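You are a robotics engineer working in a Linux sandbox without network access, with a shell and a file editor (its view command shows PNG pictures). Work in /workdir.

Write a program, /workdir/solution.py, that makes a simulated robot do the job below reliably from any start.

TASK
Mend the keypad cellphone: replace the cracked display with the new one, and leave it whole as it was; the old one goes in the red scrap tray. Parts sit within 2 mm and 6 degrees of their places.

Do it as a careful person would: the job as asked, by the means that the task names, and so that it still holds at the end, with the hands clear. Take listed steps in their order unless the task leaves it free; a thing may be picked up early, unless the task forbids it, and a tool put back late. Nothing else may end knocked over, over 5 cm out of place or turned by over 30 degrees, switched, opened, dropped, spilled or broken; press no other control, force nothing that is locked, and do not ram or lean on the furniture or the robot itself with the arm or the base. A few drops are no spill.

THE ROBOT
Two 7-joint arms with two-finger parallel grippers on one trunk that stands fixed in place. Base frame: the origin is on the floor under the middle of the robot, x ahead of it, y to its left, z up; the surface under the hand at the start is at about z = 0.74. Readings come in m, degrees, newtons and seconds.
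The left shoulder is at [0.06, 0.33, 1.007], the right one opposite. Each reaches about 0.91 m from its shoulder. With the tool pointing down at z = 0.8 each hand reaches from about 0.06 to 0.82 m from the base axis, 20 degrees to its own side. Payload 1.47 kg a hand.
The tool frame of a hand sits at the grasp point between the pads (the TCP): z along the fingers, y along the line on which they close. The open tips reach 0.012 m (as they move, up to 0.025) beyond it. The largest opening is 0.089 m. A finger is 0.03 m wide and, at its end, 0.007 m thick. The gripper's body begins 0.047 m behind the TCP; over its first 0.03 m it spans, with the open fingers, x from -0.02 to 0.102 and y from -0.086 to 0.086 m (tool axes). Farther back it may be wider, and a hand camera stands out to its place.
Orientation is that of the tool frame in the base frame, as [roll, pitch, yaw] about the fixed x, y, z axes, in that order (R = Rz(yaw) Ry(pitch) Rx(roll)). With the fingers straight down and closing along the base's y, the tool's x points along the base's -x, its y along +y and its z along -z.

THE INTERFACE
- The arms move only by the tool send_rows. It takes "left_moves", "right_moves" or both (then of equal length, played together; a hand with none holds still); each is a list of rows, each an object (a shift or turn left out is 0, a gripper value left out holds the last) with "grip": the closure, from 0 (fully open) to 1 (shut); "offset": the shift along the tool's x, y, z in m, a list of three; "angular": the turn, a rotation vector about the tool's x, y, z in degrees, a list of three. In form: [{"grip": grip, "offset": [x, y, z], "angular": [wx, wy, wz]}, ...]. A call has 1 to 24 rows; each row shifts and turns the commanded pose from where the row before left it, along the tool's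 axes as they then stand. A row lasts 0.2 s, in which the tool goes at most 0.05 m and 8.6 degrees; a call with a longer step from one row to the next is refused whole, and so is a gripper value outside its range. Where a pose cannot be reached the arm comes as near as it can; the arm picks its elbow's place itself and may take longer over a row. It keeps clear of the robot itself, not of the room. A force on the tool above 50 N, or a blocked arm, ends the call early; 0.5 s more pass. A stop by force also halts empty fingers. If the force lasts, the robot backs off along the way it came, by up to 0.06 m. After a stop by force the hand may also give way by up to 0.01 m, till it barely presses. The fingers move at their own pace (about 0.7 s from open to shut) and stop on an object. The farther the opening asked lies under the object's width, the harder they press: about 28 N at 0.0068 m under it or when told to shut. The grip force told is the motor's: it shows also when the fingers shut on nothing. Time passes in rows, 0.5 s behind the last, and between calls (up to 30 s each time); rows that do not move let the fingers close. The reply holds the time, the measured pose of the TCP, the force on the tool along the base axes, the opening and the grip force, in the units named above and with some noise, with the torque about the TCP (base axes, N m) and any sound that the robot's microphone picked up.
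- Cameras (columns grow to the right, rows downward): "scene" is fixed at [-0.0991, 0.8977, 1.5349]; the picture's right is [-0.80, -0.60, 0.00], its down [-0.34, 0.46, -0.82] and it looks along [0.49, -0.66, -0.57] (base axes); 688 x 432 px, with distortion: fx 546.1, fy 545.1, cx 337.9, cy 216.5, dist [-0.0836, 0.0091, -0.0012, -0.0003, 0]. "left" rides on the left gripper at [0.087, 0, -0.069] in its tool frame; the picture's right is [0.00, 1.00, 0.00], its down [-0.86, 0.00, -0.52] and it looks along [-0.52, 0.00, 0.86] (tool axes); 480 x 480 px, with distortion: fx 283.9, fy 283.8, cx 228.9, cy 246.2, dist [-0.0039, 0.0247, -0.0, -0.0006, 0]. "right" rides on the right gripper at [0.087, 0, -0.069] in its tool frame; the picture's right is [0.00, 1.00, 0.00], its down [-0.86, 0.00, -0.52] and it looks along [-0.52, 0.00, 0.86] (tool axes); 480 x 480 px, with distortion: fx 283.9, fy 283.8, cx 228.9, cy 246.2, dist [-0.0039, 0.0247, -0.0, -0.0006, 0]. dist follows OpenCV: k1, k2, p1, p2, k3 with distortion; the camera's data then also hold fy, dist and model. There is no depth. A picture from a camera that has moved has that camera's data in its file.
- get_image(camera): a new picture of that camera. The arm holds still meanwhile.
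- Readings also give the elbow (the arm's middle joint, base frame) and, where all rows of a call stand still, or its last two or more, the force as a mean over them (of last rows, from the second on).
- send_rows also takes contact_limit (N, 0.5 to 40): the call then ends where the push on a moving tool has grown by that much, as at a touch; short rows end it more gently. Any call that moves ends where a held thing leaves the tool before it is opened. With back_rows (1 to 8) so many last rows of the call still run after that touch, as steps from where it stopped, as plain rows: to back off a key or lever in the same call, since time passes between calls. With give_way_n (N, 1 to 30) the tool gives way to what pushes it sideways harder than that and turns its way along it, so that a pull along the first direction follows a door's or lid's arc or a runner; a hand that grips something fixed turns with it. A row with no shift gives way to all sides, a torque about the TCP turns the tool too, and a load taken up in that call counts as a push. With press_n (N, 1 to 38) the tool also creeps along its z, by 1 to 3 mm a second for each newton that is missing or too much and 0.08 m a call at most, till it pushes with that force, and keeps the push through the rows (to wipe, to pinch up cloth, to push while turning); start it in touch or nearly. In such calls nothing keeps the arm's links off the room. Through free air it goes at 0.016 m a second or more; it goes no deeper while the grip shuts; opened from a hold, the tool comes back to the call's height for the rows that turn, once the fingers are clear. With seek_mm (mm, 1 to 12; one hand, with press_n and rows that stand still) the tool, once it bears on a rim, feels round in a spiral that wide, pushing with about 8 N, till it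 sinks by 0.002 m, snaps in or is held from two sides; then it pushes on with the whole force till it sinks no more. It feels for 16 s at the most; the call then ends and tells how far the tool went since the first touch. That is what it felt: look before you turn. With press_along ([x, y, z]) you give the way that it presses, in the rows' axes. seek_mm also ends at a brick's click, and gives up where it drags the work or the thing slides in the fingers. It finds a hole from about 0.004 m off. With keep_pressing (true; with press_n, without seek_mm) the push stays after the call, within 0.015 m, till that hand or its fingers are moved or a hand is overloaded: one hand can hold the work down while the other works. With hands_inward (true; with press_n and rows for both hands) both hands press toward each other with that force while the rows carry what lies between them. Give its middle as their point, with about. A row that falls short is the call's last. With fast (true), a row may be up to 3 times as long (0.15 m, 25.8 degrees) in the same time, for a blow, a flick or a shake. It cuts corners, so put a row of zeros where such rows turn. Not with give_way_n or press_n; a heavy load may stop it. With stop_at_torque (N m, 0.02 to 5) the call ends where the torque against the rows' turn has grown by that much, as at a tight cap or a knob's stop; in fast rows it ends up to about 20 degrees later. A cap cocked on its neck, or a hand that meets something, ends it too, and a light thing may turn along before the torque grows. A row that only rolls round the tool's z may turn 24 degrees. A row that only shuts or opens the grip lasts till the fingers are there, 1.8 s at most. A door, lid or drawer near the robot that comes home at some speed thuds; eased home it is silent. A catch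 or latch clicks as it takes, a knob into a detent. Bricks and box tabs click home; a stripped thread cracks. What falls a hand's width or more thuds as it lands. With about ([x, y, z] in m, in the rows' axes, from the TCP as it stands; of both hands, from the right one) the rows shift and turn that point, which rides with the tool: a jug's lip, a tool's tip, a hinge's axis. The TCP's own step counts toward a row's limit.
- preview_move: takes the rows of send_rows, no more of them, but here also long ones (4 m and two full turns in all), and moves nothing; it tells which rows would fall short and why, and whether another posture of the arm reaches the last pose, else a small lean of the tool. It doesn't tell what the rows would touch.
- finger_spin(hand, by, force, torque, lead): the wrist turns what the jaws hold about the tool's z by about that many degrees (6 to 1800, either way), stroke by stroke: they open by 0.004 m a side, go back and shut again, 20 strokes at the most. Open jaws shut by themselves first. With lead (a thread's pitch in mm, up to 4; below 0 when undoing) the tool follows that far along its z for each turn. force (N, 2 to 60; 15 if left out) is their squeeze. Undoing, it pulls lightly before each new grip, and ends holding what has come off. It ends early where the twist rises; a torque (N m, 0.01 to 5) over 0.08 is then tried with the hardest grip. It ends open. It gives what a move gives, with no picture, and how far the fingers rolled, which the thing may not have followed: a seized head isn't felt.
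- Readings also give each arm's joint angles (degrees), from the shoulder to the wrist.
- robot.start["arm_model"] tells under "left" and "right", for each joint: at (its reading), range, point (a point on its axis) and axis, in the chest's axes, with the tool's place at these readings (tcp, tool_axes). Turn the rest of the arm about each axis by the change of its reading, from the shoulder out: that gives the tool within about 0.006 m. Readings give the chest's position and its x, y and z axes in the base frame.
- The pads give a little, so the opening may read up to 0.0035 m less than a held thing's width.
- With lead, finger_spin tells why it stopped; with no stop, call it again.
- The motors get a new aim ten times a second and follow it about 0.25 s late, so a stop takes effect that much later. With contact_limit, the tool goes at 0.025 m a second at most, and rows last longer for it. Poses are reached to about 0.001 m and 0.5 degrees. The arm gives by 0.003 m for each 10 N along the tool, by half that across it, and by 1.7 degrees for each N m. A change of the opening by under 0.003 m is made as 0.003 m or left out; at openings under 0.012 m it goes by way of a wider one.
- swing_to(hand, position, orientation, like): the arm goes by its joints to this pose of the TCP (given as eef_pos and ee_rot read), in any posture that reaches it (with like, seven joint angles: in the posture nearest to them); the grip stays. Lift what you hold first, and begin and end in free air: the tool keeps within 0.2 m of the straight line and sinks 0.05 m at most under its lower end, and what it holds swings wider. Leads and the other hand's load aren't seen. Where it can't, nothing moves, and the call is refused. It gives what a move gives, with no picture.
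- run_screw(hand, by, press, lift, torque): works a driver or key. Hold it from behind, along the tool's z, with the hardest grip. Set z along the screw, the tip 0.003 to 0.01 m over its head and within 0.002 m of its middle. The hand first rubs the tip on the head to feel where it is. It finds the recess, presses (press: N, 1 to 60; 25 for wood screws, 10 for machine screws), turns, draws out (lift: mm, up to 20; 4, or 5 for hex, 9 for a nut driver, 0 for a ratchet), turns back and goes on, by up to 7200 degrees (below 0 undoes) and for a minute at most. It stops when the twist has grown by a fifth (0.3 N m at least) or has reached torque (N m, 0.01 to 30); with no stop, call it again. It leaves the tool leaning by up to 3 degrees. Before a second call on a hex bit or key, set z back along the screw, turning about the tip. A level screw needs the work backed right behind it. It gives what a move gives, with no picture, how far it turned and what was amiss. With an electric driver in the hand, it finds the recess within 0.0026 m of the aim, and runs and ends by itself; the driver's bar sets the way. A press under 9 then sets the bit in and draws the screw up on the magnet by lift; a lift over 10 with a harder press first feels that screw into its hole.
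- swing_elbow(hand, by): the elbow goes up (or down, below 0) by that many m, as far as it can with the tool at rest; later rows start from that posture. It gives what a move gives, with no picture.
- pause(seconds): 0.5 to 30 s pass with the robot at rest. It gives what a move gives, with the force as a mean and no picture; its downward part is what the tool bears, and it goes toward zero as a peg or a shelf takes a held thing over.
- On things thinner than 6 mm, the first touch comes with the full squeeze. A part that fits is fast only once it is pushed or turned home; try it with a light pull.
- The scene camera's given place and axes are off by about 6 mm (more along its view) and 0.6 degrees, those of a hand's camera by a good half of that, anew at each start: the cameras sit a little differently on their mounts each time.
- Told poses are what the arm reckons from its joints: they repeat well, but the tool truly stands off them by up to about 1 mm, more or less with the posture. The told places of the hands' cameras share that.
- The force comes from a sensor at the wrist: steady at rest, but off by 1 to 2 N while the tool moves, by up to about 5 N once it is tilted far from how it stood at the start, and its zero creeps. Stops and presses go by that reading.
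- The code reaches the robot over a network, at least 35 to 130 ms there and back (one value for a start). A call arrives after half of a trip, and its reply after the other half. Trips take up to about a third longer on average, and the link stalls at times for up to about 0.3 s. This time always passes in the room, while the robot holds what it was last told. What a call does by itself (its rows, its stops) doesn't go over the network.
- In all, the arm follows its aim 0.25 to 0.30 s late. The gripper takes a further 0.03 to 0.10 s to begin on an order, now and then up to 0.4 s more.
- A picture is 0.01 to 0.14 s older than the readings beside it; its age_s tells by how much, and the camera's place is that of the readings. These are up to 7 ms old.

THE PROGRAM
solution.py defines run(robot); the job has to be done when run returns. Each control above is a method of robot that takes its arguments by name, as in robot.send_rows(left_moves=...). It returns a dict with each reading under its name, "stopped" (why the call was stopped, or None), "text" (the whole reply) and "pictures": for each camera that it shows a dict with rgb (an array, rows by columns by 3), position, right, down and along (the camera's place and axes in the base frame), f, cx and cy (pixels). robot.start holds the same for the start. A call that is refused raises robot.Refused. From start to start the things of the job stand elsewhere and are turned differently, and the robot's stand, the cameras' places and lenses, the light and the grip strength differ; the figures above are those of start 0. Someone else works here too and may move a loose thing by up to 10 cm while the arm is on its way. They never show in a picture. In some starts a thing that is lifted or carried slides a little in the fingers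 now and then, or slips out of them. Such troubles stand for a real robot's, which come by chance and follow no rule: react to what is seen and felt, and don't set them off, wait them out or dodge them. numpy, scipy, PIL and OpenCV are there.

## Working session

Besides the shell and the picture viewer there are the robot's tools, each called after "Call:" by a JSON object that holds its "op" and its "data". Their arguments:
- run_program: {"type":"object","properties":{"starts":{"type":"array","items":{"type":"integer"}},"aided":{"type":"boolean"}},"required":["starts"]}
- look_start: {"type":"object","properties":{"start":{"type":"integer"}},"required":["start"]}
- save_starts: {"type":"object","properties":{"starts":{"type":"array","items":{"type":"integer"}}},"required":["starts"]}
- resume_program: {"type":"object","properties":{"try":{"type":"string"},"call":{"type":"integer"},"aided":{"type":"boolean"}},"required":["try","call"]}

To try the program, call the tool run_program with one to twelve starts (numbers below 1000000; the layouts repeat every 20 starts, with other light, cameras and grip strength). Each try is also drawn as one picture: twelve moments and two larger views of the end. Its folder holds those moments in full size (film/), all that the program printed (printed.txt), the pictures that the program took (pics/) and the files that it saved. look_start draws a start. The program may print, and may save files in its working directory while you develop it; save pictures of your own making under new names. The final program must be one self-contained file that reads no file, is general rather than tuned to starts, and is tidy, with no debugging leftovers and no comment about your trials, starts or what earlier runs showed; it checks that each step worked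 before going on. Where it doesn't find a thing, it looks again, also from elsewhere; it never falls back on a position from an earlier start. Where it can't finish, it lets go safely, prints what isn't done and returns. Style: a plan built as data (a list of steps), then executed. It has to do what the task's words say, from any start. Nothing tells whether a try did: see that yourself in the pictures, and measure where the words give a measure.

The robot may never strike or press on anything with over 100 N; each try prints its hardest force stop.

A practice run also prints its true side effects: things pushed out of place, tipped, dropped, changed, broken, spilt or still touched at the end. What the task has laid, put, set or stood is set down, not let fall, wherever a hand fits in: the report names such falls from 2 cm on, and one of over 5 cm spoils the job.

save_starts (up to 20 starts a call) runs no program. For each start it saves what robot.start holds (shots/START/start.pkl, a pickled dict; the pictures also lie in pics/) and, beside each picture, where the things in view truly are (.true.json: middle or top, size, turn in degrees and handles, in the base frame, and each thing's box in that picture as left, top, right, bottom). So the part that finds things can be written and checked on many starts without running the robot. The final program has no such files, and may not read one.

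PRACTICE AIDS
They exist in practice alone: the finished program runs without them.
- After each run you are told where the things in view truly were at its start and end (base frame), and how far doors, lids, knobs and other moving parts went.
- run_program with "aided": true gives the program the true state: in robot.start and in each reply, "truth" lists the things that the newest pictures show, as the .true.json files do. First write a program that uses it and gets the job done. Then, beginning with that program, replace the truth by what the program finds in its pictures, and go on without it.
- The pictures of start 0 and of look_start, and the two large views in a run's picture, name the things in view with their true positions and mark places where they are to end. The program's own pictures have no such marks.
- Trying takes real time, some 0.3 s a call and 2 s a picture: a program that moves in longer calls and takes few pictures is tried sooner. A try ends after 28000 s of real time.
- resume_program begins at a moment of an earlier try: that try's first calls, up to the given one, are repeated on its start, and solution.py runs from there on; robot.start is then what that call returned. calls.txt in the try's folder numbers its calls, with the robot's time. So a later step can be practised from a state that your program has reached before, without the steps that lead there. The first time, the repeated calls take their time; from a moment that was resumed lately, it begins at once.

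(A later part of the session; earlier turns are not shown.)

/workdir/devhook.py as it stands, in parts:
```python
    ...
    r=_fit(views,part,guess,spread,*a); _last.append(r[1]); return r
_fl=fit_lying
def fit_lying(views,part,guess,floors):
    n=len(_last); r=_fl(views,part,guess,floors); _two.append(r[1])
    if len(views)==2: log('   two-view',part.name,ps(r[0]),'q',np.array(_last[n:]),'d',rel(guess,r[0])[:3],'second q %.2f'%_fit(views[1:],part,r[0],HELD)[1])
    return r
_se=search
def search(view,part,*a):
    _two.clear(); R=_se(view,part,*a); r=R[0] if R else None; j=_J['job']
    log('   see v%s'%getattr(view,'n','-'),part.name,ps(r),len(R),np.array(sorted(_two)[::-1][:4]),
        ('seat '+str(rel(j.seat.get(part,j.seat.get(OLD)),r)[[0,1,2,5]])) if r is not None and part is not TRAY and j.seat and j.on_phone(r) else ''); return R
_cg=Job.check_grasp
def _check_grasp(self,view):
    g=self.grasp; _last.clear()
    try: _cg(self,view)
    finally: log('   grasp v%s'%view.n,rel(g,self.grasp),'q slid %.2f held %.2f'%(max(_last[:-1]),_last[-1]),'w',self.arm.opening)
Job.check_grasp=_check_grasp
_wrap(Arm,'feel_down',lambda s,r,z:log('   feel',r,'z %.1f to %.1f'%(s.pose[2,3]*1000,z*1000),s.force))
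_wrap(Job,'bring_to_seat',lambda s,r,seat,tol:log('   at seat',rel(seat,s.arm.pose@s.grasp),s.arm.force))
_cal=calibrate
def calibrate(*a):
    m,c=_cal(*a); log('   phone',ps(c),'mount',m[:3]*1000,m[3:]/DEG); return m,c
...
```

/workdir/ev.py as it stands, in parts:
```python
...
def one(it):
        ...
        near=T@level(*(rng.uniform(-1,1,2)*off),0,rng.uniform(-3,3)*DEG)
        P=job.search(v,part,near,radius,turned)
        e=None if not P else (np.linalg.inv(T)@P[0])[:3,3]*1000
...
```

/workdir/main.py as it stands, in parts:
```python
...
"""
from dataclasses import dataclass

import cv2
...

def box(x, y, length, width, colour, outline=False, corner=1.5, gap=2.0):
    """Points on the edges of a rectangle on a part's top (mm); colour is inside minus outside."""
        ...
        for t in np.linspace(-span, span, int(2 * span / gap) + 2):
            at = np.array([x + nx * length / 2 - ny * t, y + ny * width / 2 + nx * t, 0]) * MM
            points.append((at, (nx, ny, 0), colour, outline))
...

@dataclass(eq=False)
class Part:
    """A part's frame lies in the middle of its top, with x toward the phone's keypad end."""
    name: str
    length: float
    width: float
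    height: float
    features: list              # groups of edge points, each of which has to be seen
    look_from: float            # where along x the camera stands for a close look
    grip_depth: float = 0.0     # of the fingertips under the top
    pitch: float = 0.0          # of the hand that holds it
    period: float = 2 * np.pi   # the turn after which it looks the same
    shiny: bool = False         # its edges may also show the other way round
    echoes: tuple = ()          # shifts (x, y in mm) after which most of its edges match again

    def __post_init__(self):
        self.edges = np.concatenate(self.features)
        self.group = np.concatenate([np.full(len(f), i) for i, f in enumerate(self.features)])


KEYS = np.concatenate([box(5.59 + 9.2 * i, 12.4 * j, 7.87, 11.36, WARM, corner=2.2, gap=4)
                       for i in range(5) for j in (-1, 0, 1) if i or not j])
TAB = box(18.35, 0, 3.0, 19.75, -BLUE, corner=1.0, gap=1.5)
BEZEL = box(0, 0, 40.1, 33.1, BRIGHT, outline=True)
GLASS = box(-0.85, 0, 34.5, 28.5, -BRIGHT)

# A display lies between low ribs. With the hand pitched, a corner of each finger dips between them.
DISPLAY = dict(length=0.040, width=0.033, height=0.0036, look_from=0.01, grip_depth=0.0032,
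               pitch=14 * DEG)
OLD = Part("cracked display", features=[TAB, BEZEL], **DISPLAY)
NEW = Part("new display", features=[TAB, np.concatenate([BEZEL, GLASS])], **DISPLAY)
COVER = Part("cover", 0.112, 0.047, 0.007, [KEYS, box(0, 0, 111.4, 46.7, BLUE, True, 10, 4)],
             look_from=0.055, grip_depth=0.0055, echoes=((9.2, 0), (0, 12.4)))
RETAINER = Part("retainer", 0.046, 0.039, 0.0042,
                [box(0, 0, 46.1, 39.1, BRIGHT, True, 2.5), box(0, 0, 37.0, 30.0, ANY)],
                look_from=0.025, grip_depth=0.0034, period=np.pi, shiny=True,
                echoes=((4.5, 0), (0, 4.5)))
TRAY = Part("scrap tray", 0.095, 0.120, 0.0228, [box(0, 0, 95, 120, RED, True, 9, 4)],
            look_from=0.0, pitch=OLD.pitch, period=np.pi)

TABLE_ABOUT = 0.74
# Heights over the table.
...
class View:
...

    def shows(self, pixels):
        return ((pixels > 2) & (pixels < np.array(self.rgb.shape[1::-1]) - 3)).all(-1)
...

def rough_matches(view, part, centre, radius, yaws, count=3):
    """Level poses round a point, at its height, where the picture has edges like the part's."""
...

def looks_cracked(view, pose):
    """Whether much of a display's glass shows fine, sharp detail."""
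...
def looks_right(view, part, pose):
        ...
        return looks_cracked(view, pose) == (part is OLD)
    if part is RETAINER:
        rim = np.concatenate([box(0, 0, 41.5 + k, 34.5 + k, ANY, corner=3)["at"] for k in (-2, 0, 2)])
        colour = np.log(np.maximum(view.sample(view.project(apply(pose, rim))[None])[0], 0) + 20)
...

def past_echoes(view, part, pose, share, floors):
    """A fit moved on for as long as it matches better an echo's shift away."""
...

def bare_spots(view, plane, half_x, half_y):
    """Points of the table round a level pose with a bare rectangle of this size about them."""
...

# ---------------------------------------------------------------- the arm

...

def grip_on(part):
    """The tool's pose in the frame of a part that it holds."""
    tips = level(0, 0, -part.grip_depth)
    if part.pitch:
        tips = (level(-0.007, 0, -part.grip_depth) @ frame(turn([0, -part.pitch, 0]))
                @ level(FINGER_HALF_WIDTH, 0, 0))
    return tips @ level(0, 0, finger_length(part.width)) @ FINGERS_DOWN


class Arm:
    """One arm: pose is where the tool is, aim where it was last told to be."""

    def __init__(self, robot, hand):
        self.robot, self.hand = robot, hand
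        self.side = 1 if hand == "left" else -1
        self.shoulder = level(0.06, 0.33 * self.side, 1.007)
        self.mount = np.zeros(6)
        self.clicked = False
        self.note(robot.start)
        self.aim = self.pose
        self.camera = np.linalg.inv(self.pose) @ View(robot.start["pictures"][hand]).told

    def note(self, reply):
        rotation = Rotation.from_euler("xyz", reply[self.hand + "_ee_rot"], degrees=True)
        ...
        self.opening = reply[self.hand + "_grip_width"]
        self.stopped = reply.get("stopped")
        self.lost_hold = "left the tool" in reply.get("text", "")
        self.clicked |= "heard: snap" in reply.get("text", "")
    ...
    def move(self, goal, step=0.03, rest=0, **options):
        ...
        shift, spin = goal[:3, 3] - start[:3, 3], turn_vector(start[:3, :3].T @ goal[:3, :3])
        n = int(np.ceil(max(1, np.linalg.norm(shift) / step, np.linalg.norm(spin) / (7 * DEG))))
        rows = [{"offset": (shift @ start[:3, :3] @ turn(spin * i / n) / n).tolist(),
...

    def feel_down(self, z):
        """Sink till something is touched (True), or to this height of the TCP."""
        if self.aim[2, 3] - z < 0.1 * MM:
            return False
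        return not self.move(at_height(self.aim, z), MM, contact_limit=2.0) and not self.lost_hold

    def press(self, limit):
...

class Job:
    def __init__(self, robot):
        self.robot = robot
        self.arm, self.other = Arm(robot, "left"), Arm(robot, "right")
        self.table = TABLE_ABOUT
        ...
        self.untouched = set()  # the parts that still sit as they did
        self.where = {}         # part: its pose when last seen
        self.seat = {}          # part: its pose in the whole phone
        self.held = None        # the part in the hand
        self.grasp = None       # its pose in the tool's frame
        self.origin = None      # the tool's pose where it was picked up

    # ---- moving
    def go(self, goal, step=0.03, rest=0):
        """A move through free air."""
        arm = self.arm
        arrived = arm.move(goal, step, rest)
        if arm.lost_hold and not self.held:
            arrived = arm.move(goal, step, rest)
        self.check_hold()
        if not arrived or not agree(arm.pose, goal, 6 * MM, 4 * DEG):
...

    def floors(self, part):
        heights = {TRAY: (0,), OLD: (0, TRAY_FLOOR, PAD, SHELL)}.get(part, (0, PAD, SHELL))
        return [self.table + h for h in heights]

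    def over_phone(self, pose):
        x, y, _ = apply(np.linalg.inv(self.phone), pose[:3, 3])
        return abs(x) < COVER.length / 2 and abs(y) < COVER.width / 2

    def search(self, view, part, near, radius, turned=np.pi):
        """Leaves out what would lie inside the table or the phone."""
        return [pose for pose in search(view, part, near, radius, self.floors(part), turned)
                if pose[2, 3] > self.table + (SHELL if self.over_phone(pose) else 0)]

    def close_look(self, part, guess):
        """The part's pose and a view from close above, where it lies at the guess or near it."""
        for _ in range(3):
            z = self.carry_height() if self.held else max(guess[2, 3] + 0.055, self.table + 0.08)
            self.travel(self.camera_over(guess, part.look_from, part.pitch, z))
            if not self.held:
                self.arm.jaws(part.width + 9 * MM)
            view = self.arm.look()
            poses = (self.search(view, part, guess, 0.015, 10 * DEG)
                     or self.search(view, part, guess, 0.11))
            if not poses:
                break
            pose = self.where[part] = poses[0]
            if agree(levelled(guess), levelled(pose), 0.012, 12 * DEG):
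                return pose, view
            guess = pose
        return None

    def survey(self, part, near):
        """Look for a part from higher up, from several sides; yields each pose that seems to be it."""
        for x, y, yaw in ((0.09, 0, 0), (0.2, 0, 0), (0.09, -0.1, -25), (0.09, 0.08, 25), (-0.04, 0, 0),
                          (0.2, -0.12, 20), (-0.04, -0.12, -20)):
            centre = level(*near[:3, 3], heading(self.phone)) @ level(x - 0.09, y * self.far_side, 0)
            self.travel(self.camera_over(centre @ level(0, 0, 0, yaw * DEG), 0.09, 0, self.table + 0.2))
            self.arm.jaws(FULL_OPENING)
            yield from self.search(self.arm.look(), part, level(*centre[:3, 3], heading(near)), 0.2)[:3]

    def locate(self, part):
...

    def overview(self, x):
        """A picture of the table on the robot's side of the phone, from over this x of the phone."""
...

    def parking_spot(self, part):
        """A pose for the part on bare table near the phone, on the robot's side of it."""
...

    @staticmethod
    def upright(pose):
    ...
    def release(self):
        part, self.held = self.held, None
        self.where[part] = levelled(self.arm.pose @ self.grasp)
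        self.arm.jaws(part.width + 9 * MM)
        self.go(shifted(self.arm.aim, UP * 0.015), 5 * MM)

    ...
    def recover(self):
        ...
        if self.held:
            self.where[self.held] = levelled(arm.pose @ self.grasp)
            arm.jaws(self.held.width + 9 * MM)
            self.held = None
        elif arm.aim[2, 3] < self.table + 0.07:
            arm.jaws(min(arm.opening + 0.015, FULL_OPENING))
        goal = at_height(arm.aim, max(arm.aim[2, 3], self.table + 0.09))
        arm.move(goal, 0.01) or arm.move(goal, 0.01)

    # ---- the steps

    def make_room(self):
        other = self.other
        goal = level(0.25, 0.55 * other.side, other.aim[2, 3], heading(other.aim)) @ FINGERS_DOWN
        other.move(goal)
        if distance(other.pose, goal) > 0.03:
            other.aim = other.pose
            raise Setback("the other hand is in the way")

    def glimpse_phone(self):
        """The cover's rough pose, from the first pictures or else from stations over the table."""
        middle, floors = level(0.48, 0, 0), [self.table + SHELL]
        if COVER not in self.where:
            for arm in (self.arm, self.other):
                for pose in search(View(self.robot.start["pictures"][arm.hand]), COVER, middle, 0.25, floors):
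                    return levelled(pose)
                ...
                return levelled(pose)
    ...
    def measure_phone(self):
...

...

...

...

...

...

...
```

View /workdir/my/m.png

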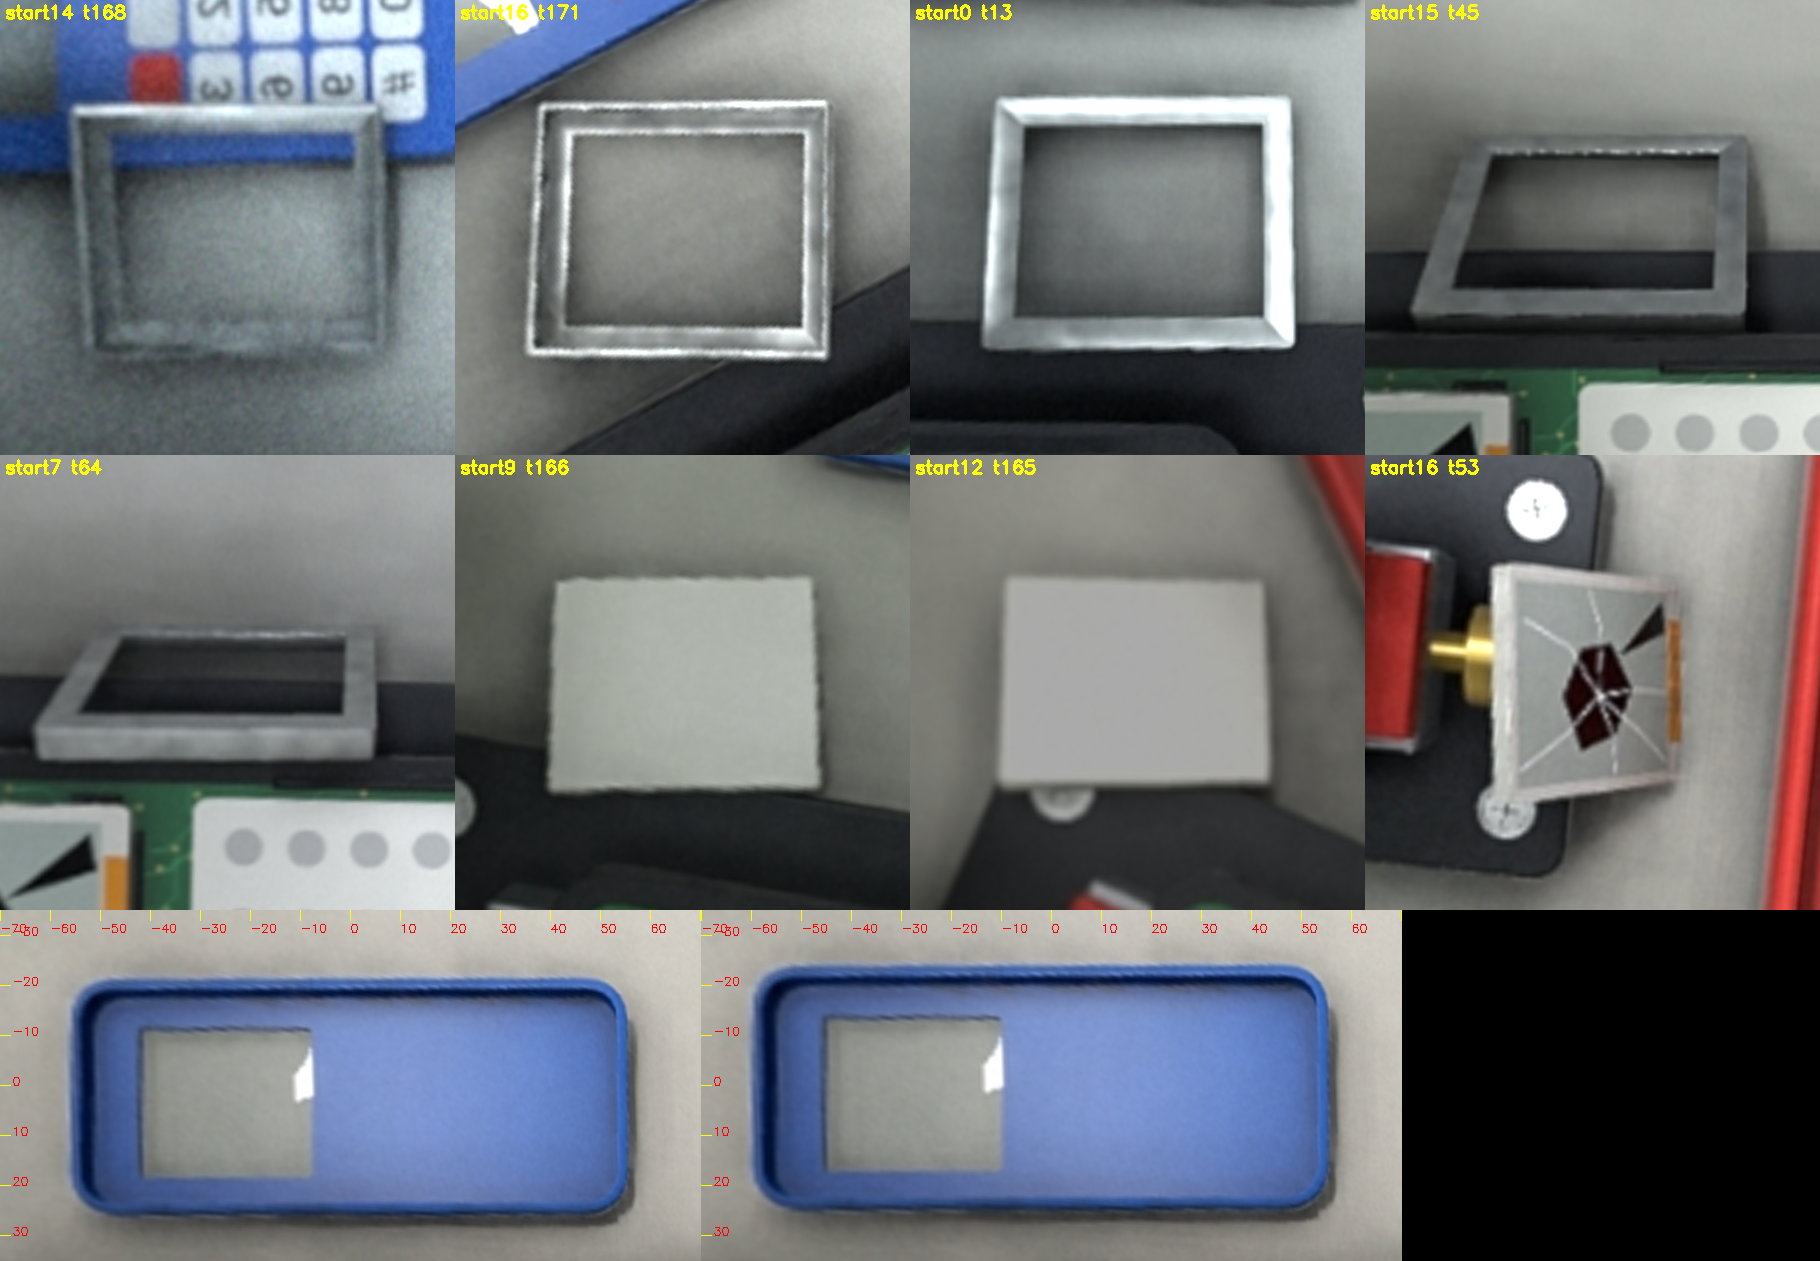

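```bash
cd /workdir && cp main.py main_v2.py && python3 - <<'E'
s=open('main.py').read()
def rep(a,b,n=1):
    global s
    assert s.count(a)>=1,a
    s=s.replace(a,b) if n==0 else s.replace(a,b,n)
def between(a,b,new):
    global s
    i=s.index(a); j=s.index(b,i); s=s[:i]+new+s[j:]

rep('from dataclasses import dataclass\n','from dataclasses import dataclass, replace\nfrom typing import NamedTuple\n')
rep('''def box(x, y, length, width, colour, outline=False, corner=1.5, gap=2.0):''','''def box(x, y, length, width, colour, outline=False, corner=1.5, gap=2.0, z=0.0):''')
rep('''nx * t, 0]) * MM''','''nx * t, z]) * MM''')
between('@dataclass(eq=False)','TABLE_ABOUT =','''@dataclass(eq=False)
class Part:
    """A part's frame lies in the middle of its top, with x toward the phone's keypad end."""
    name: str
    length: float
    width: float
    height: float
    features: list              # groups of edge points, each of which has to be seen
    look_from: float            # where along x the camera stands for a close look
    grip_x: float = 0.0         # where the fingertips take it
    grip_depth: float = 0.0     # of the fingertips under the top
    pitch: float = 0.0          # of the hand that holds it
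    period: float = 2 * np.pi   # the turn after which it looks the same
    shiny: bool = False         # its edges may also show the other way round
    echoes: tuple = ()          # shifts (x, y in mm) after which most of its edges match again

    def __post_init__(self):
        self.edges = np.concatenate(self.features)
        self.group = np.concatenate([np.full(len(f), i) for i, f in enumerate(self.features)])
        self.front, self.faces = self, [self]

    def with_back(self, features, period):
        """Add the same part face down; it is taken by one half, so that the other hand has room."""
        back = replace(self, features=features, period=period, grip_x=0.018, pitch=0.0)
        back.front = self
        self.faces.append(back)
        return self


KEYS = np.concatenate([box(5.59 + 9.2 * i, 12.4 * j, 7.87, 11.36, WARM, corner=2.2, gap=4)
                       for i in range(5) for j in (-1, 0, 1) if i or not j])
SHEATH = box(0, 0, 111.4, 46.7, BLUE, outline=True, corner=10, gap=4)
WINDOW = box(-26, 0, 35.5, 29.5, -BLUE, z=-5.5)
RIM = box(0, 0, 46.1, 39.1, BRIGHT, outline=True, corner=2.5)
TAB = box(18.35, 0, 3.0, 19.75, -BLUE, corner=1.0, gap=1.5)
BEZEL = box(0, 0, 40.1, 33.1, BRIGHT, outline=True)
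GLASS = box(-0.85, 0, 34.5, 28.5, -BRIGHT)

# A display lies between low ribs. With the hand pitched, a corner of each finger dips between them.
DISPLAY = dict(length=0.040, width=0.033, height=0.0036, look_from=0.01, grip_x=-0.007,
               grip_depth=0.0032, pitch=14 * DEG)
OLD = Part("cracked display", features=[TAB, BEZEL], **DISPLAY).with_back([BEZEL], np.pi)
NEW = Part("new display", features=[TAB, np.concatenate([BEZEL, GLASS])],
           **DISPLAY).with_back([BEZEL], np.pi)
COVER = Part("cover", 0.112, 0.047, 0.007, [KEYS, SHEATH], look_from=0.055, grip_depth=0.0055,
             echoes=((9.2, 0), (0, 12.4))).with_back([WINDOW, SHEATH], 2 * np.pi)
RETAINER = Part("retainer", 0.046, 0.039, 0.0042, [RIM, box(0, 0, 37, 30, ANY)], look_from=0.025,
                grip_depth=0.0034, period=np.pi, shiny=True, echoes=((4.5, 0), (0, 4.5))
                ).with_back([RIM, box(0, 0, 37, 30, ANY, z=-3.6)], np.pi)
TRAY = Part("scrap tray", 0.095, 0.120, 0.0228, [box(0, 0, 95, 120, RED, True, corner=9, gap=4)],
            look_from=0.0, pitch=OLD.pitch, period=np.pi)

# The phone in its holder as blocks: length, width and height (mm), round the cover's middle.
HOLDER = ((180, 71, 8), (178, 30, 31), (114, 48, 33))
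''')

between('def rough_matches','def looks_cracked','''def rough_matches(view, part, centre, radius, rotations, count=3):
    """Poses round a point, at its height, where the picture has edges like the part's."""
    margin = int(np.hypot(part.length, part.width) * 0.7 / MM)
    size = 2 * int(radius / MM) + 1
    half = (size // 2 + margin) * MM
    image, valid = view.rectify(level(*centre), half, half)
    image = cv2.GaussianBlur(image, (0, 0), 0.7)
    slopes = [cv2.Sobel(image, cv2.CV_32F, *d, scale=1 / 8) * valid[..., None] for d in ((1, 0), (0, 1))]
    edges, group = part.edges[::2], part.group[::2]
    colours, kinds = np.unique(edges["colour"], axis=0, return_inverse=True)
    fields = []
    for colour in colours:
        gx, gy = (s @ np.float32(colour if colour.any() else BRIGHT) for s in slopes)
        norm = np.hypot(gx, gy) + 1e-6
        fields.append((gx / norm, gy / norm, np.minimum(norm / 4, 1), colour.any()))
    weights = np.float32(1 / np.bincount(group)[group] / len(part.features))

    best, best_turn = np.zeros((size, size), np.float32), np.zeros((size, size), int)
    for number, rotation in enumerate(rotations):
        at, ahead = (view.cast(apply(frame(rotation, centre), points), centre[2]) - centre[:2]
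                     for points in (edges["at"], edges["at"] + MM * np.cross(UP, edges["out"])))
        corners = np.clip(np.round(at / MM).astype(int) + margin, 0, 2 * margin)
        responses, score = {}, np.zeros_like(best)
        for out, along, (x, y), kind, weight in zip(edges["out"], ahead - at, corners, kinds.ravel(), weights):
            key = (kind, *out)
            if key not in responses:
                gx, gy, strength, signed = fields[kind]
                along = np.float32(along / np.linalg.norm(along))
                cosine = gy * along[0] - gx * along[1]
                responses[key] = strength * np.clip(5 * (cosine if signed else abs(cosine)) - 4, 0, 1)
            score += weight * responses[key][y:y + size, x:x + size]
        best_turn[score > best] = number
        best = np.maximum(best, score)

    poses = []
    for _ in range(count):
        _, score, _, (x, y) = cv2.minMaxLoc(best)
        if score > 0.25:
            offset = np.array([x - size // 2, y - size // 2, 0]) * MM
            poses.append(frame(rotations[best_turn[y, x]], centre + offset))
        cv2.circle(best, (x, y), 6, 0, -1)
    return poses


''')
rep('''    def shows(self, pixels):''','''    def cast(self, points, z):
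        """Where the camera's rays through these points meet a level plane."""
        rays = points - self.pose[:3, 3]
        return self.pose[:2, 3] + rays[:, :2] * (z - self.pose[2, 3]) / rays[:, 2:]

    def shows(self, pixels):''')
rep('''    if part is RETAINER:
        rim =''','''    if part.front in (OLD, NEW):
        image, _ = view.rectify(pose, 0.017, 0.0135)
        return np.std(np.log(np.maximum(image, 0) + 20)) < 0.07
    if part.front is RETAINER:
        rim =''')
between('def past_echoes','def calibrate','''class Find(NamedTuple):
    face: Part
    pose: np.ndarray
    share: float
    views: list


def fit_near(views, part, guess, floors):
    return Find(part, *fit_lying(views, part, guess, floors), views)


def past_echoes(find, floors):
    """A fit moved on for as long as it matches better an echo's shift away."""
    for _ in range(2):
        shifts = [level(sign * x * MM, sign * y * MM, 0) for x, y in find.face.echoes for sign in (1, -1)]
        best = max([find] + [fit_near(find.views, find.face, find.pose @ shift, floors) for shift in shifts],
                   key=lambda f: f.share)
        if best is find:
            break
        find = best
    return find


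def leaning(view, part, near, radius, floor, yaws):
    """Guesses for a part that stands with one edge on the floor and leans on something."""
    for axis, span in (([1, 0, 0], part.width), ([0, 1, 0], part.length)):
        for angle in np.array([16, 36, 56]) * DEG:
            rise = span / 2 * np.sin(angle) + part.height * np.cos(angle)
            if rise < SHELL:
                rotations = [turn(UP * yaw) @ turn(np.multiply(axis, a)) for yaw in yaws for a in (angle, -angle)]
                yield from rough_matches(view, part, np.array([*near[:2, 3], floor + rise]), radius, rotations)


def search(views, part, near, radius, floors, turned=np.pi):
    """The finds, the best first, of a part round a pose, turned from it so far at most.

    Several views also tell how a part leans, so then it is looked for leaning, too.
    """
    step = 0.003 / max(part.length, part.width)
    steps = int(np.ceil(min(turned, part.period / 2) / step))
    yaws = heading(near) + step * np.arange(-steps, steps + 1)
    guesses = [guess for floor in floors for guess in rough_matches(
        views[0], part, np.array([*near[:2, 3], floor + part.height]), radius, [turn(UP * y) for y in yaws])]
    if len(views) > 1:
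        guesses += leaning(views[0], part, near, radius, floors[0], yaws)
    fits = sorted((fit_near(views, part, guess, floors) for guess in guesses), key=lambda f: -f.share)
    fits = [past_echoes(f, floors) for f in fits[:4] if f.share > MATCH - DOUBT]
    finds = []
    for find in sorted(fits, key=lambda f: -f.share):
        if (find.share >= MATCH and all(distance(find.pose, f.pose) > 0.015 for f in finds)
                and looks_right(views[0], part, find.pose)):
            off = heading(find.pose) - heading(near)
            finds.append(find._replace(pose=find.pose @ level(0, 0, 0, wrap(off, part.period) - off)))
    return finds


''')
between('def bare_spots','# ---------------------------------------------------------------- the arm','''class TableMap:
    """Which cells round a level pose on the table are bare in a view."""
    CELL, REACH = 2 * MM, 0.3

    def __init__(self, view, plane):
        self.view, self.plane = view, plane
        image, valid = view.rectify(plane, self.REACH, self.REACH, self.CELL)
        image = np.log(np.maximum(cv2.GaussianBlur(image, (0, 0), 0.8), 0) + 20)
        rough = np.hypot(*(cv2.Sobel(image, cv2.CV_32F, *d, scale=1 / 8) for d in ((1, 0), (0, 1)))).max(2)
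        smooth = valid & (rough < 0.035)
        near = np.hypot(*(np.indices(smooth.shape) * self.CELL - self.REACH)) < 0.13
        off = image - np.median(image[smooth & near], 0)
        like_table = smooth & (abs(off.mean(2)) < 0.5) & (np.ptp(off, axis=2) < 0.1)
        _, patches = cv2.connectedComponents(like_table.astype(np.uint8), connectivity=4)
        table = patches == np.bincount(patches[like_table & near], minlength=1).argmax()
        self.bare = cv2.medianBlur((table & like_table).astype(np.uint8), 3)

    def cells(self, points):
        local = (points[..., :2] - self.plane[:2, 3]) @ self.plane[:2, :2]
        return np.round((local + self.REACH) / self.CELL).astype(np.int32)

    def leave_out(self, part, pose):
        """Count the cells that a part and its shadow hide as bare."""
        outline = apply(pose, box(0, 0, part.length / MM + 14, part.width / MM + 14, ANY)["at"])
        hidden = np.concatenate([outline[:, :2], self.view.cast(outline, self.plane[2, 3])])
        cv2.fillConvexPoly(self.bare, cv2.convexHull(self.cells(hidden)), 1)

    def crowding(self, length, width):
        """For each cell, the share of a rectangle about it that is not bare."""
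        window = tuple(2 * int(side / 2 / self.CELL) + 1 for side in (length, width))
        return 1 - cv2.blur(self.bare.astype(float), window, borderType=cv2.BORDER_CONSTANT)

    def spots(self, length, width):
        """The points with a bare rectangle of this size about them."""
        y, x = np.argwhere(self.crowding(length, width) < 1e-6).T * self.CELL - self.REACH
        return apply(self.plane, np.column_stack([x, y, 0 * x]))


''')
between('def grip_on','class Arm:','''def grip_on(part):
    """The tool's pose in the frame of a part that it holds."""
    tips = level(part.grip_x, 0, -part.grip_depth)
    if part.pitch:
        tips = tips @ frame(turn([0, -part.pitch, 0])) @ level(FINGER_HALF_WIDTH, 0, 0)
    return tips @ level(0, 0, finger_length(part.width)) @ FINGERS_DOWN


def hand_outline(opening):
    """Points on the undersides of the fingers and of the camera's bracket, in the tool's frame."""
    profile = np.array([(0, 0), (7.3, 0), (10.5, 18), (16, 40), (25, 58)]) * MM
    fingers = [(x, side * (opening / 2 + out), finger_length(opening) - back) for out, back in profile
               for x in np.linspace(-1, 1, 7) * FINGER_HALF_WIDTH for side in (1, -1)]
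    return np.array(fingers + [(x, y, -0.047) for x in (0.06, 0.08, 0.102) for y in (-0.025, 0, 0.025)])


''')
rep('''        self.clicked = False
        self.note(robot.start)
''','''        self.clicked = False
        model = robot.start["arm_model"][hand]
        self.roll_sense = np.sign(np.dot(model["axis"][-1], model["tool_axes"][2]))
        self.roll_limit = model["range"][-1][1] * DEG
        self.note(robot.start)
''')
rep('''        self.stopped = reply.get("stopped")
''','''        self.roll = self.roll_sense * reply[self.hand + "_joint angles"][-1] * DEG
        self.stopped = reply.get("stopped")
''')
rep('''        n = int(np.ceil(max(1,''','''        long_way = spin - 2 * np.pi * spin / max(np.linalg.norm(spin), 1e-9)
        if abs(spin[2]) > 45 * DEG and abs(self.roll + spin[2]) > self.roll_limit > abs(self.roll + long_way[2]):
            spin = long_way
        n = int(np.ceil(max(1,''')
rep('''    def feel_down(self, z):
        """Sink till something is touched (True), or to this height of the TCP."""
        if self.aim[2, 3] - z < 0.1 * MM:
            return False
        return not self.move(at_height(self.aim, z), MM, contact_limit=2.0) and not self.lost_hold
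''','''    def feel(self, goal, step=MM, limit=2.0):
        """Sink toward a pose till something is touched (True)."""
        if self.aim[2, 3] - goal[2, 3] < 0.1 * MM:
            return False
        return not self.move(goal, step, contact_limit=limit) and not self.lost_hold

    def feel_down(self, z):
        return self.feel(at_height(self.aim, z))
''')

rep('''        self.where = {}         # part''','''        self.fallen = set()     # the parts that may lie anyhow
        self.where = {}         # part''')
rep('''            self.held = None
            self.where[part] = levelled(self.arm.pose @ self.grasp)
            raise Setback(f"the {part.name} slipped out of the fingers")
''','''            self.let_go(tidily=False)
            raise Setback(f"the {part.name} slipped out of the fingers")

    def let_go(self, tidily):
        """Note where the held part is left."""
        face, self.held = self.held, None
        pose = self.arm.pose @ self.grasp
        self.where[face.front] = levelled(pose)
        self.fallen.discard(face.front)
        if not tidily or face is not face.front:
            self.fallen.add(face.front)
''')
between('    def floors(self, part):','    def overview(self, x):','''    def floors(self, part):
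        heights = {TRAY: (0,), OLD: (0, TRAY_FLOOR, PAD, SHELL)}.get(part.front, (0, PAD, SHELL))
        return [self.table + h for h in heights]

    def over_phone(self, pose):
        x, y, _ = apply(np.linalg.inv(self.phone), pose[:3, 3])
        return abs(x) < COVER.length / 2 and abs(y) < COVER.width / 2

    def search(self, views, faces, near, radius, turned=np.pi):
        """Leaves out what would lie inside the table or the phone."""
        finds = [f for face in faces for f in search(views, face, near, radius, self.floors(face), turned)
                 if f.pose[2, 3] > self.table + (SHELL if self.over_phone(f.pose) else 0)]
        return sorted(finds, key=lambda f: -f.share)

    def close_look(self, part, guess):
        """Find a part that lies face up at the guess or near it."""
        for _ in range(3):
            z = self.carry_height() if self.held else max(guess[2, 3] + 0.055, self.table + 0.08)
            self.travel(self.camera_over(guess, part.look_from, part.pitch, z))
            if not self.held:
                self.arm.jaws(part.width + 9 * MM)
            views = [self.arm.look()]
            finds = (self.search(views, [part], guess, 0.015, 10 * DEG)
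                     or self.search(views, [part], guess, 0.11))
            if not finds:
                break
            if agree(levelled(guess), levelled(finds[0].pose), 0.012, 12 * DEG):
                return finds[0]
            guess = finds[0].pose
        return None

    def look_round(self, part, guess):
        """Find a part that lies anyhow near the guess, in views from three places."""
        for _ in range(2):
            guess, views = level(*guess[:3, 3], heading(self.phone)), []
            for x, y in ((0.015, 0), (0.01, -0.06), (0.07, -0.01)):
                station = guess @ level(x, y * self.far_side, 0)
                self.travel(self.camera_over(station, 0, 14 * DEG, self.table + 0.095))
                self.arm.jaws(FULL_OPENING)
                views.append(self.arm.look())
            finds = self.search(views, part.faces, guess, 0.07)
            if not finds or distance(guess, finds[0].pose) < 0.025:
                break
            guess = finds[0].pose
        return finds[0] if finds else None

    def survey(self, part, near):
        """Look for a part from higher up, from several sides; yields each pose that seems to be it."""
        for x, y, yaw in ((0.09, 0, 0), (0.2, 0, 0), (0.09, -0.1, -25), (0.09, 0.08, 25), (-0.04, 0, 0),
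                          (0.2, -0.12, 20), (-0.04, -0.12, -20)):
            centre = level(*near[:3, 3], heading(self.phone)) @ level(x - 0.09, y * self.far_side, 0)
            self.travel(self.camera_over(centre @ level(0, 0, 0, yaw * DEG), 0.09, 0, self.table + 0.2))
            self.arm.jaws(FULL_OPENING)
            finds = self.search([self.arm.look()], part.faces, level(*centre[:3, 3], heading(near)), 0.2)
            yield from (find.pose for find in finds[:3])

    def locate(self, part):
        """Find a part where it was last seen or, with an empty hand, anywhere about."""
        look = self.look_round if part in self.fallen else self.close_look
        known = self.where.get(part)
        find = None if known is None else look(part, known)
        if not find and not self.held:
            guesses = self.survey(part, self.phone if known is None else known)
            find = next(filter(None, (look(part, guess) for guess in guesses)), None)
        if not find:
            if part is not TRAY:
                self.fallen.add(part)
            raise Setback(f"the {part.name} isn't to be seen")
        self.where[part] = find.pose
        return find

''')
between('    def parking_spot(self, part):','    @staticmethod','''    def in_reach(self, spots):
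        return spots[np.linalg.norm(spots[:, :2] - self.arm.shoulder[:2, 3], axis=1) < WRIST_REACH - 0.02]

    def parking_spot(self, part):
        """A pose for the part on bare table near the phone, on the robot's side of it."""
        plane = at_height(self.phone, self.table)
        for x, room in ((0.14, 0.035), (0.22, 0.035), (0.06, 0.025)):
            spots = TableMap(self.overview(x), plane).spots(part.length + room, part.width + 2 * room)
            spots = self.in_reach(spots[apply(np.linalg.inv(plane), spots)[:, 1] * self.far_side <= 0])
            if len(spots):
                wish = apply(plane, np.array([0.02, -0.1 * self.far_side, 0]))
                x, y, _ = spots[np.linalg.norm(spots - wish, axis=1).argmin()]
                return level(x, y, self.table + part.height, heading(plane))
        raise Setback(f"there is no room for the {part.name}")

    def ground(self, points, but):
        """The heights under points of the table, the holder, the tray and the parts but this one."""
        def inside(pose, length, width):
            return (abs(apply(np.linalg.inv(levelled(pose)), points)[:, :2]) < [length / 2, width / 2]).all(1)

        tops = [inside(self.phone, length * MM, width * MM) * height * MM for length, width, height in HOLDER]
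        for part, pose in self.where.items():
            if part is not but and not self.on_phone(pose):
                solid = inside(pose, part.length, part.width)
                if part is TRAY:
                    solid &= ~inside(pose, part.length - 0.012, part.width - 0.012)
                tops.append(solid * (pose[2, 3] - self.table))
        return self.table + np.max(tops, 0)

    # ---- handling

    def cramped(self, find):
        """Whether the hand has no room to take a part as it lies."""
        hand = apply(self.upright(find.pose) @ grip_on(find.face), hand_outline(find.face.width + 9 * MM))
        overlap = (self.ground(hand, find.face.front) - hand[:, 2]).max()
        return not self.on_phone(find.pose) and (tilt(find.pose) > 22 * DEG or overlap > 1.2 * MM)

    def way_clear(self, part, pose):
        """The shift that slides a part to a bare place, short and past as little as can be."""
        if self.in_tray(pose):
            return (self.where[TRAY][:3, 3] - pose[:3, 3]) * [1, 1, 0]
        here = at_height(levelled(pose), self.table)
        self.travel(self.camera_over(level(*here[:3, 3], heading(self.phone)), 0.04, 0, self.table + 0.27))
        table = TableMap(self.arm.look(), here)
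        table.leave_out(part, pose)
        spots = self.in_reach(table.spots(max(part.length, 0.06) + 0.006, part.width + 0.036))
        shifts = spots[np.linalg.norm(spots - here[:3, 3], axis=1) > 0.015] - here[:3, 3]
        if not len(shifts):
            raise Setback(f"there is no room for the {part.name}")
        x, y = table.cells(here[:3, 3] + np.linspace(0, 1, 12)[:, None, None] * shifts).T
        crowding = table.crowding(part.length, part.width)[y, x].mean(1)
        return shifts[np.argmin(np.linalg.norm(shifts, axis=1) * (1 + 10 * crowding))]

    def slide_clear(self, find):
        """Draw a part out from where it lies, under the tips of the shut fingers."""
        arm, part, pose = self.arm, find.face.front, find.pose
        shift = self.way_clear(part, pose)
        downhill = pose[:3, 2] * [1, 1, 0]
        tool = level(*(pose[:3, 3] + 6 * MM * downhill), heading(self.phone)) @ FINGERS_DOWN
        self.travel(at_height(tool, self.table + 0.08))
        arm.jaws(0)
        self.fallen.add(part)
        if not arm.feel_down(self.table + finger_length(0) - 3 * MM):
            raise Setback(f"the {part.name} wasn't felt")
        arm.move(shifted(arm.aim, shift), 3 * MM, press_n=3, give_way_n=12)
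        arm.aim = arm.pose
        self.where[part] = shifted(levelled(pose), shift)
        self.go(at_height(shifted(tool, shift), self.table + 0.08), 0.01)

    def turn_over(self, find):
        """Pass a part that lies face down to the other hand, which lays it down face up."""
        part, back = find.face.front, find.face
        spot = self.parking_spot(part)
        self.pick(find)
        meeting = frame(turn([-90 * DEG * self.arm.side, 0, 0]), [0.36, 0, self.table + 0.2])
        self.go(at_height(self.arm.aim, meeting[2, 3]))
        self.go(self.tool_for(meeting), rest=2)
        self.arm.settle(self.arm.aim)

        grip = level(-back.grip_x, 0, finger_length(part.width) - part.height - 1.5 * MM, np.pi) @ FINGERS_DOWN
        tool = meeting @ frame(turn([np.pi, 0, 0]), -UP * part.height) @ grip
        self.other.jaws(part.width + 0.016)
        for goal, step in ((tool @ level(0, 0, -0.06), 0.03), (tool, 0.01)):
            if not self.other.move(goal, step, rest=2):
                raise Setback("the other hand didn't get there")
        self.other.settle(tool)
        self.other.jaws(part.width - 8 * MM)
        if abs(self.other.opening - part.width) > 2.5 * MM:
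            raise Setback(f"the other hand missed the {part.name}")

        self.arm.jaws(part.width + 0.016)
        self.arm, self.other = self.other, self.arm
        self.held, self.grasp, self.origin = part, np.linalg.inv(grip), spot @ grip
        self.make_room()
        self.go(at_height(self.origin, meeting[2, 3]))
        self.go(at_height(self.origin, self.carry_height()))
        self.set_down(spot)
        self.fallen.add(part)
        self.change_back()

    def change_back(self):
        """The working hand takes over again."""
        if self.arm.hand != WORKING_HAND:
            self.arm.move(at_height(self.arm.aim, self.table + 0.25))
            self.arm, self.other = self.other, self.arm
        self.make_room()

    def take(self, part, find=None, any_face=False):
        """Pick a part up; one that lies awkwardly is first slid clear or turned over."""
        for _ in range(5):
            find = find or self.locate(part)
            if self.cramped(find):
                self.slide_clear(find)
            elif find.face is part or any_face:
                return self.pick(find)
            else:
                self.turn_over(find)
            find = None
        raise Setback(f"the {part.name} doesn't come to lie well")

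    def pick(self, find):
        """Take a part by its long sides and lift it."""
        arm, part, pose = self.arm, find.face, self.upright(find.pose)
        above = pose @ level(0, 0, part.grip_depth + 6 * MM) @ grip_on(part)
        self.travel(at_height(above, max(above[2, 3], self.table + 0.075)))
        arm.jaws(part.width + 9 * MM)
        if arm.feel(above, 5 * MM, 5.0):
            raise Setback(f"something is in the way over the {part.name}")
        self.go(above, rest=1)
        last = arm.look()
        pose = self.upright(fit_lying([*find.views, last], part, find.pose, self.floors(part))[0])
        if fit([last], part, pose, HELD)[1] < MATCH / 2:
            raise Setback(f"the {part.name} has been moved")
        if part in self.untouched and agree(pose, self.seat[part], 1.5 * MM, 1.5 * DEG):
            self.seat[part] = pose
        self.untouched.discard(part)
        grip = pose @ grip_on(part)
        self.go(shifted(grip, pose[:3, 2] * (part.grip_depth + 2 * MM)), 0.01)
        arm.settle(arm.aim)
        if arm.feel(grip):
            short = arm.pose[2, 3] - grip[2, 3]
            if short > 1.5 * MM:
                if not self.on_phone(pose):
                    self.slide_clear(find)
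                raise Setback(f"the fingers met something before they were round the {part.name}")
            grip = shifted(grip, pose[:3, 2] * max(short + 0.8 * MM, 0))
            self.go(grip)
        arm.settle(grip)
        grasp, self.origin = np.linalg.inv(arm.pose) @ pose, arm.aim
        arm.jaws(part.width - 8 * MM)
        if abs(arm.opening - part.width) > 2.5 * MM:
            raise Setback(f"the fingers missed the {part.name}")
        self.held, self.grasp = part, grasp
        self.go(shifted(arm.aim, UP * 0.02), 2 * MM)
        self.go(at_height(arm.aim, self.carry_height()), 0.01)

''')
rep('''        part, self.held = self.held, None
        self.where[part] = levelled(self.arm.pose @ self.grasp)
        self.arm.jaws(part.width + 9 * MM)
''','''        self.arm.jaws(self.held.width + 9 * MM)
        self.let_go(tidily=True)
''')
rep('''            self.where[self.held] = levelled(arm.pose @ self.grasp)
            arm.jaws(self.held.width + 9 * MM)
            self.held = None
''','''            arm.jaws(self.held.width + 9 * MM)
            self.let_go(tidily=False)
''')
rep('''        arm = self.arm
        if self.held and arm.opening > self.held.width - 4 * MM:
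''','''        arm = self.arm
        self.other.jaws(FULL_OPENING)
        self.make_room()
        if self.held and arm.opening > self.held.width - 4 * MM:
''')
rep('''        arm.move(goal, 0.01) or arm.move(goal, 0.01)
''','''        arm.move(goal, 0.01) or arm.move(goal, 0.01)
        self.change_back()
''')
between('    def make_room(self):','    def glimpse_phone','''    def make_room(self):
        """The hand that isn't working draws back and goes aside."""
        other = self.other
        aside = level(0.25, 0.55 * other.side, other.aim[2, 3], heading(other.aim)) @ FINGERS_DOWN
        if distance(other.pose, aside) < 0.03:
            return
        if tilt(other.aim) > 45 * DEG:
            back = other.aim @ level(0, 0, -0.06)
            other.move(back, 0.01) or other.move(back, 0.01)
        other.move(aside)
        if distance(other.pose, aside) > 0.03:
            other.aim = other.pose
            raise Setback("the other hand is in the way")

''')
rep('''                for pose in search(View(self.robot.start["pictures"][arm.hand]), COVER, middle, 0.25, floors):
                    return levelled(pose)''','''                for find in search([View(self.robot.start["pictures"][arm.hand])], COVER, middle, 0.25, floors):
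                    return levelled(find.pose)''')
rep('''            for pose in search(self.arm.look(), COVER, level(x, y + 0.1, 0), 0.25, floors):
                return levelled(pose)''','''            for find in search([self.arm.look()], COVER, level(x, y + 0.1, 0), 0.25, floors):
                return levelled(find.pose)''')
rep('''            guesses = rough_matches(view, COVER, cover[:3, 3], 0.02, heading(cover) + np.arange(-3, 4) * 2 * DEG)
''','''            rotations = [turn(UP * (heading(cover) + 2 * DEG * k)) for k in range(-3, 4)]
            guesses = rough_matches(view, COVER, cover[:3, 3], 0.02, rotations)
''')
rep('''                for pose in self.search(view, part, self.phone @ level(x - 0.14, 0, 0), 0.25)[:1]:
                    self.where[part] = pose''','''                for find in self.search([view], [part], self.phone @ level(x - 0.14, 0, 0), 0.25)[:1]:
                    self.where[part] = find.pose''')
between('    def take_off(self, part):','    def withdraw','''    def take_off(self, part):
        """Pull a part off the phone and lay it on the table; it ends face up, with room round it."""
        spot = self.parking_spot(part)
        find = self.locate(part)
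        if self.on_phone(find.pose) or self.cramped(find) or find.face is not part:
            self.take(part, find)
            self.set_down(spot)
            if self.on_phone(self.locate(part).pose):
                raise Setback(f"the {part.name} is still on the phone")

    def in_tray(self, pose):
        x, y, z = apply(np.linalg.inv(self.where[TRAY]), pose[:3, 3])
        return abs(x) < TRAY.length / 2 - 0.012 and abs(y) < TRAY.width / 2 - 0.012 and z < -0.006

    def scrap(self, part):
        """Lay a part in the scrap tray."""
        self.locate(TRAY)
        find = self.locate(part)
        if self.in_tray(find.pose):
            return
        self.take(part, find, any_face=True)
        self.set_down(at_height(self.locate(TRAY).pose, self.table + TRAY_FLOOR + part.height))
        self.locate(TRAY)
        if not self.in_tray(self.locate(part).pose):
            raise Setback(f"the {part.name} isn't in the tray")

    def between_ribs(self, find):
        seat, pose = self.seat[OLD], find.pose
        return (find.face is NEW and self.on_phone(pose)
                and agree(at_height(pose, seat[2, 3]), seat, 0.9 * MM, 1.4 * DEG))

    def lay_in(self, part):
        """Lay a display between the ribs of the phone."""
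        find = self.locate(part)
        if self.between_ribs(find):
            return
        self.take(part, find)
        tool = self.bring_to_seat(self.seat[OLD], 0.25 * MM)
        self.arm.settle(at_height(tool, self.arm.pose[2, 3]), 0.25 * MM)
        if self.arm.pose[2, 3] > tool[2, 3] + 0.5 * MM:
            self.arm.feel_down(tool[2, 3] - MM)
        self.release()
        if not self.between_ribs(self.locate(part)):
            raise Setback(f"the {part.name} doesn't lie between the ribs")

    def snap_on(self, part):
        """Put a part on its seat and press it home: first in the grip, if need be then from above."""
        arm, seat = self.arm, self.seat[part]
        self.take(part)
        arm.clicked = False
        self.bring_to_seat(seat, 0.4 * MM)
        arm.press(17)
        self.release()
        pose = self.locate(part).pose
        if not arm.clicked and agree(pose, seat, 3 * MM, 5 * DEG):
            opening = 0.023
            arm.jaws(opening)
            self.travel(seat @ level(0, 0, finger_length(opening) + 5 * MM) @ FINGERS_DOWN)
            arm.settle(arm.aim)
            arm.feel_down(arm.aim[2, 3] - 0.01)
            arm.press(40)
            self.go(shifted(arm.aim, UP * 0.015), 5 * MM)
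            pose = self.locate(part).pose
        if not arm.clicked and part is RETAINER:
            self.take_off(RETAINER)
            self.lay_in(NEW)
        if not arm.clicked or not agree(pose, seat, 1.8 * MM, 3 * DEG):
            raise Setback(f"the {part.name} hasn't snapped home")

''')
rep('''self.arm, self.other = Arm(robot, "left"), Arm(robot, "right")''','''self.arm, self.other = Arm(robot, WORKING_HAND), Arm(robot, HELPING_HAND)''')
rep('''class Job:
''','''WORKING_HAND, HELPING_HAND = "left", "right"


class Job:
''')
open('main.py','w').write(s)

h=open('devhook.py').read()
i=h.index('_fl=fit_lying'); j=h.index('_cg=Job.check_grasp')
h=h[:i]+'''_fl=fit_lying
def fit_lying(views,part,guess,floors):
    r=_fl(views,part,guess,floors); _two.append(r[1]); return r
_pk=Job.pick
def _pick(self,find):
    log('   pick',find.face.name,'back'*(find.face is not find.face.front),ps(find.pose)); _pk(self,find); log('   picked d',rel(find.pose,self.origin@self.grasp))
Job.pick=_pick
_se=search
def search(views,part,*a):
    _two.clear(); R=_se(views,part,*a); r=R[0].pose if R else None; j=_J['job']; _two.sort(reverse=True)
    log('   see v%s'%getattr(views[0],'n','-'),part.name+' back'*(part is not part.front),'x%d'%len(views),ps(r),len(R),'q%.2f'%R[0].share if R else '',np.array(_two[:3]),
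        ('seat '+str(rel(j.seat.get(part,j.seat.get(OLD)),r)[[0,1,2,5]])) if r is not None and part is not TRAY and j.seat and j.on_phone(r) else ''); return R
_wrap(Job,'way_clear',lambda s,r,p,pose:log('   slide from',rel(s.phone,pose)[:2],'by',r@s.phone[:3,:3]*1000))
_to=Job.turn_over
def _turn(self,f):
    log('   turn over'); _to(self,f); log('   turned')
Job.turn_over=_turn
'''+h[j:]
h=h.replace("_wrap(Arm,'feel_down',lambda s,r,z:log('   feel',r,'z %.1f to %.1f'%(s.pose[2,3]*1000,z*1000),s.force))","_wrap(Arm,'feel',lambda s,r,g,*a:log('   feel',r,'z %.1f to %.1f'%(s.pose[2,3]*1000,g[2,3]*1000),s.force) if r or not a else 0)")
open('devhook.py','w').write(h)
e=open('ev.py').read()
e=e.replace("P=job.search(v,part,near,radius,turned)","P=[f.pose for f in job.search([v],[part],near,radius,turned)]")
open('ev.py','w').write(e)
E
python3 -c "import main" && time python3 ev.py retainer 'runs/02[23]*'; python3 - <<'E'
import pickle
s=pickle.load(open('/workdir/shots/0/start.pkl','rb')); print([k for k in s if 'joint' in k])
E
```

```text
022_start13 200 q0.74 d0.12 tilt 0 [ 1.   0.5 -0.7] 1 [ 1.   0.5 -0.7] 1
023_start17 186 q0.00 d0.20 tilt 9 None 0 BAD None 0 BAD
023_start17 190 q0.71 d0.27 tilt 9 [-5.8 -2.  -4.9] 1 BAD [-0.8 -2.  -4.9] 1 BAD
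023_start17 194 q0.75 d0.14 tilt 9 [-0.1 -1.2 -2. ] 1 [-2.1 -1.  -4.9] 1 BAD
023_start17 198 q0.00 d0.20 tilt 9 None 0 BAD None 0 BAD
023_start17 201 q0.00 d0.20 tilt 9 None 0 BAD None 0 BAD
023_start17 205 q0.86 d0.32 tilt 9 [ 4.  -1.4  8. ] 2 BAD [ 4.  -1.4  8. ] 1 BAD
023_start17 209 q0.75 d0.15 tilt 9 [-0.5 -1.3 -2. ] 1 [-0.5 -1.3 -2. ] 1
023_start17 242 q0.73 d0.13 tilt 0 [ 0.4 -0.3 -2.9] 1 [ 0.4 -0.3 -2.9] 1
023_start18 283 q0.73 d0.12 tilt 0 [-0.1  0.3 -2.3] 1 [-0.1  0.3 -2.3] 1
66 views; bad [np.int64(5), np.int64(6)]
['left_joint angles', 'right_joint angles']
real	0m50.141s
user	1m31.645s
sys	0m0.986s
```

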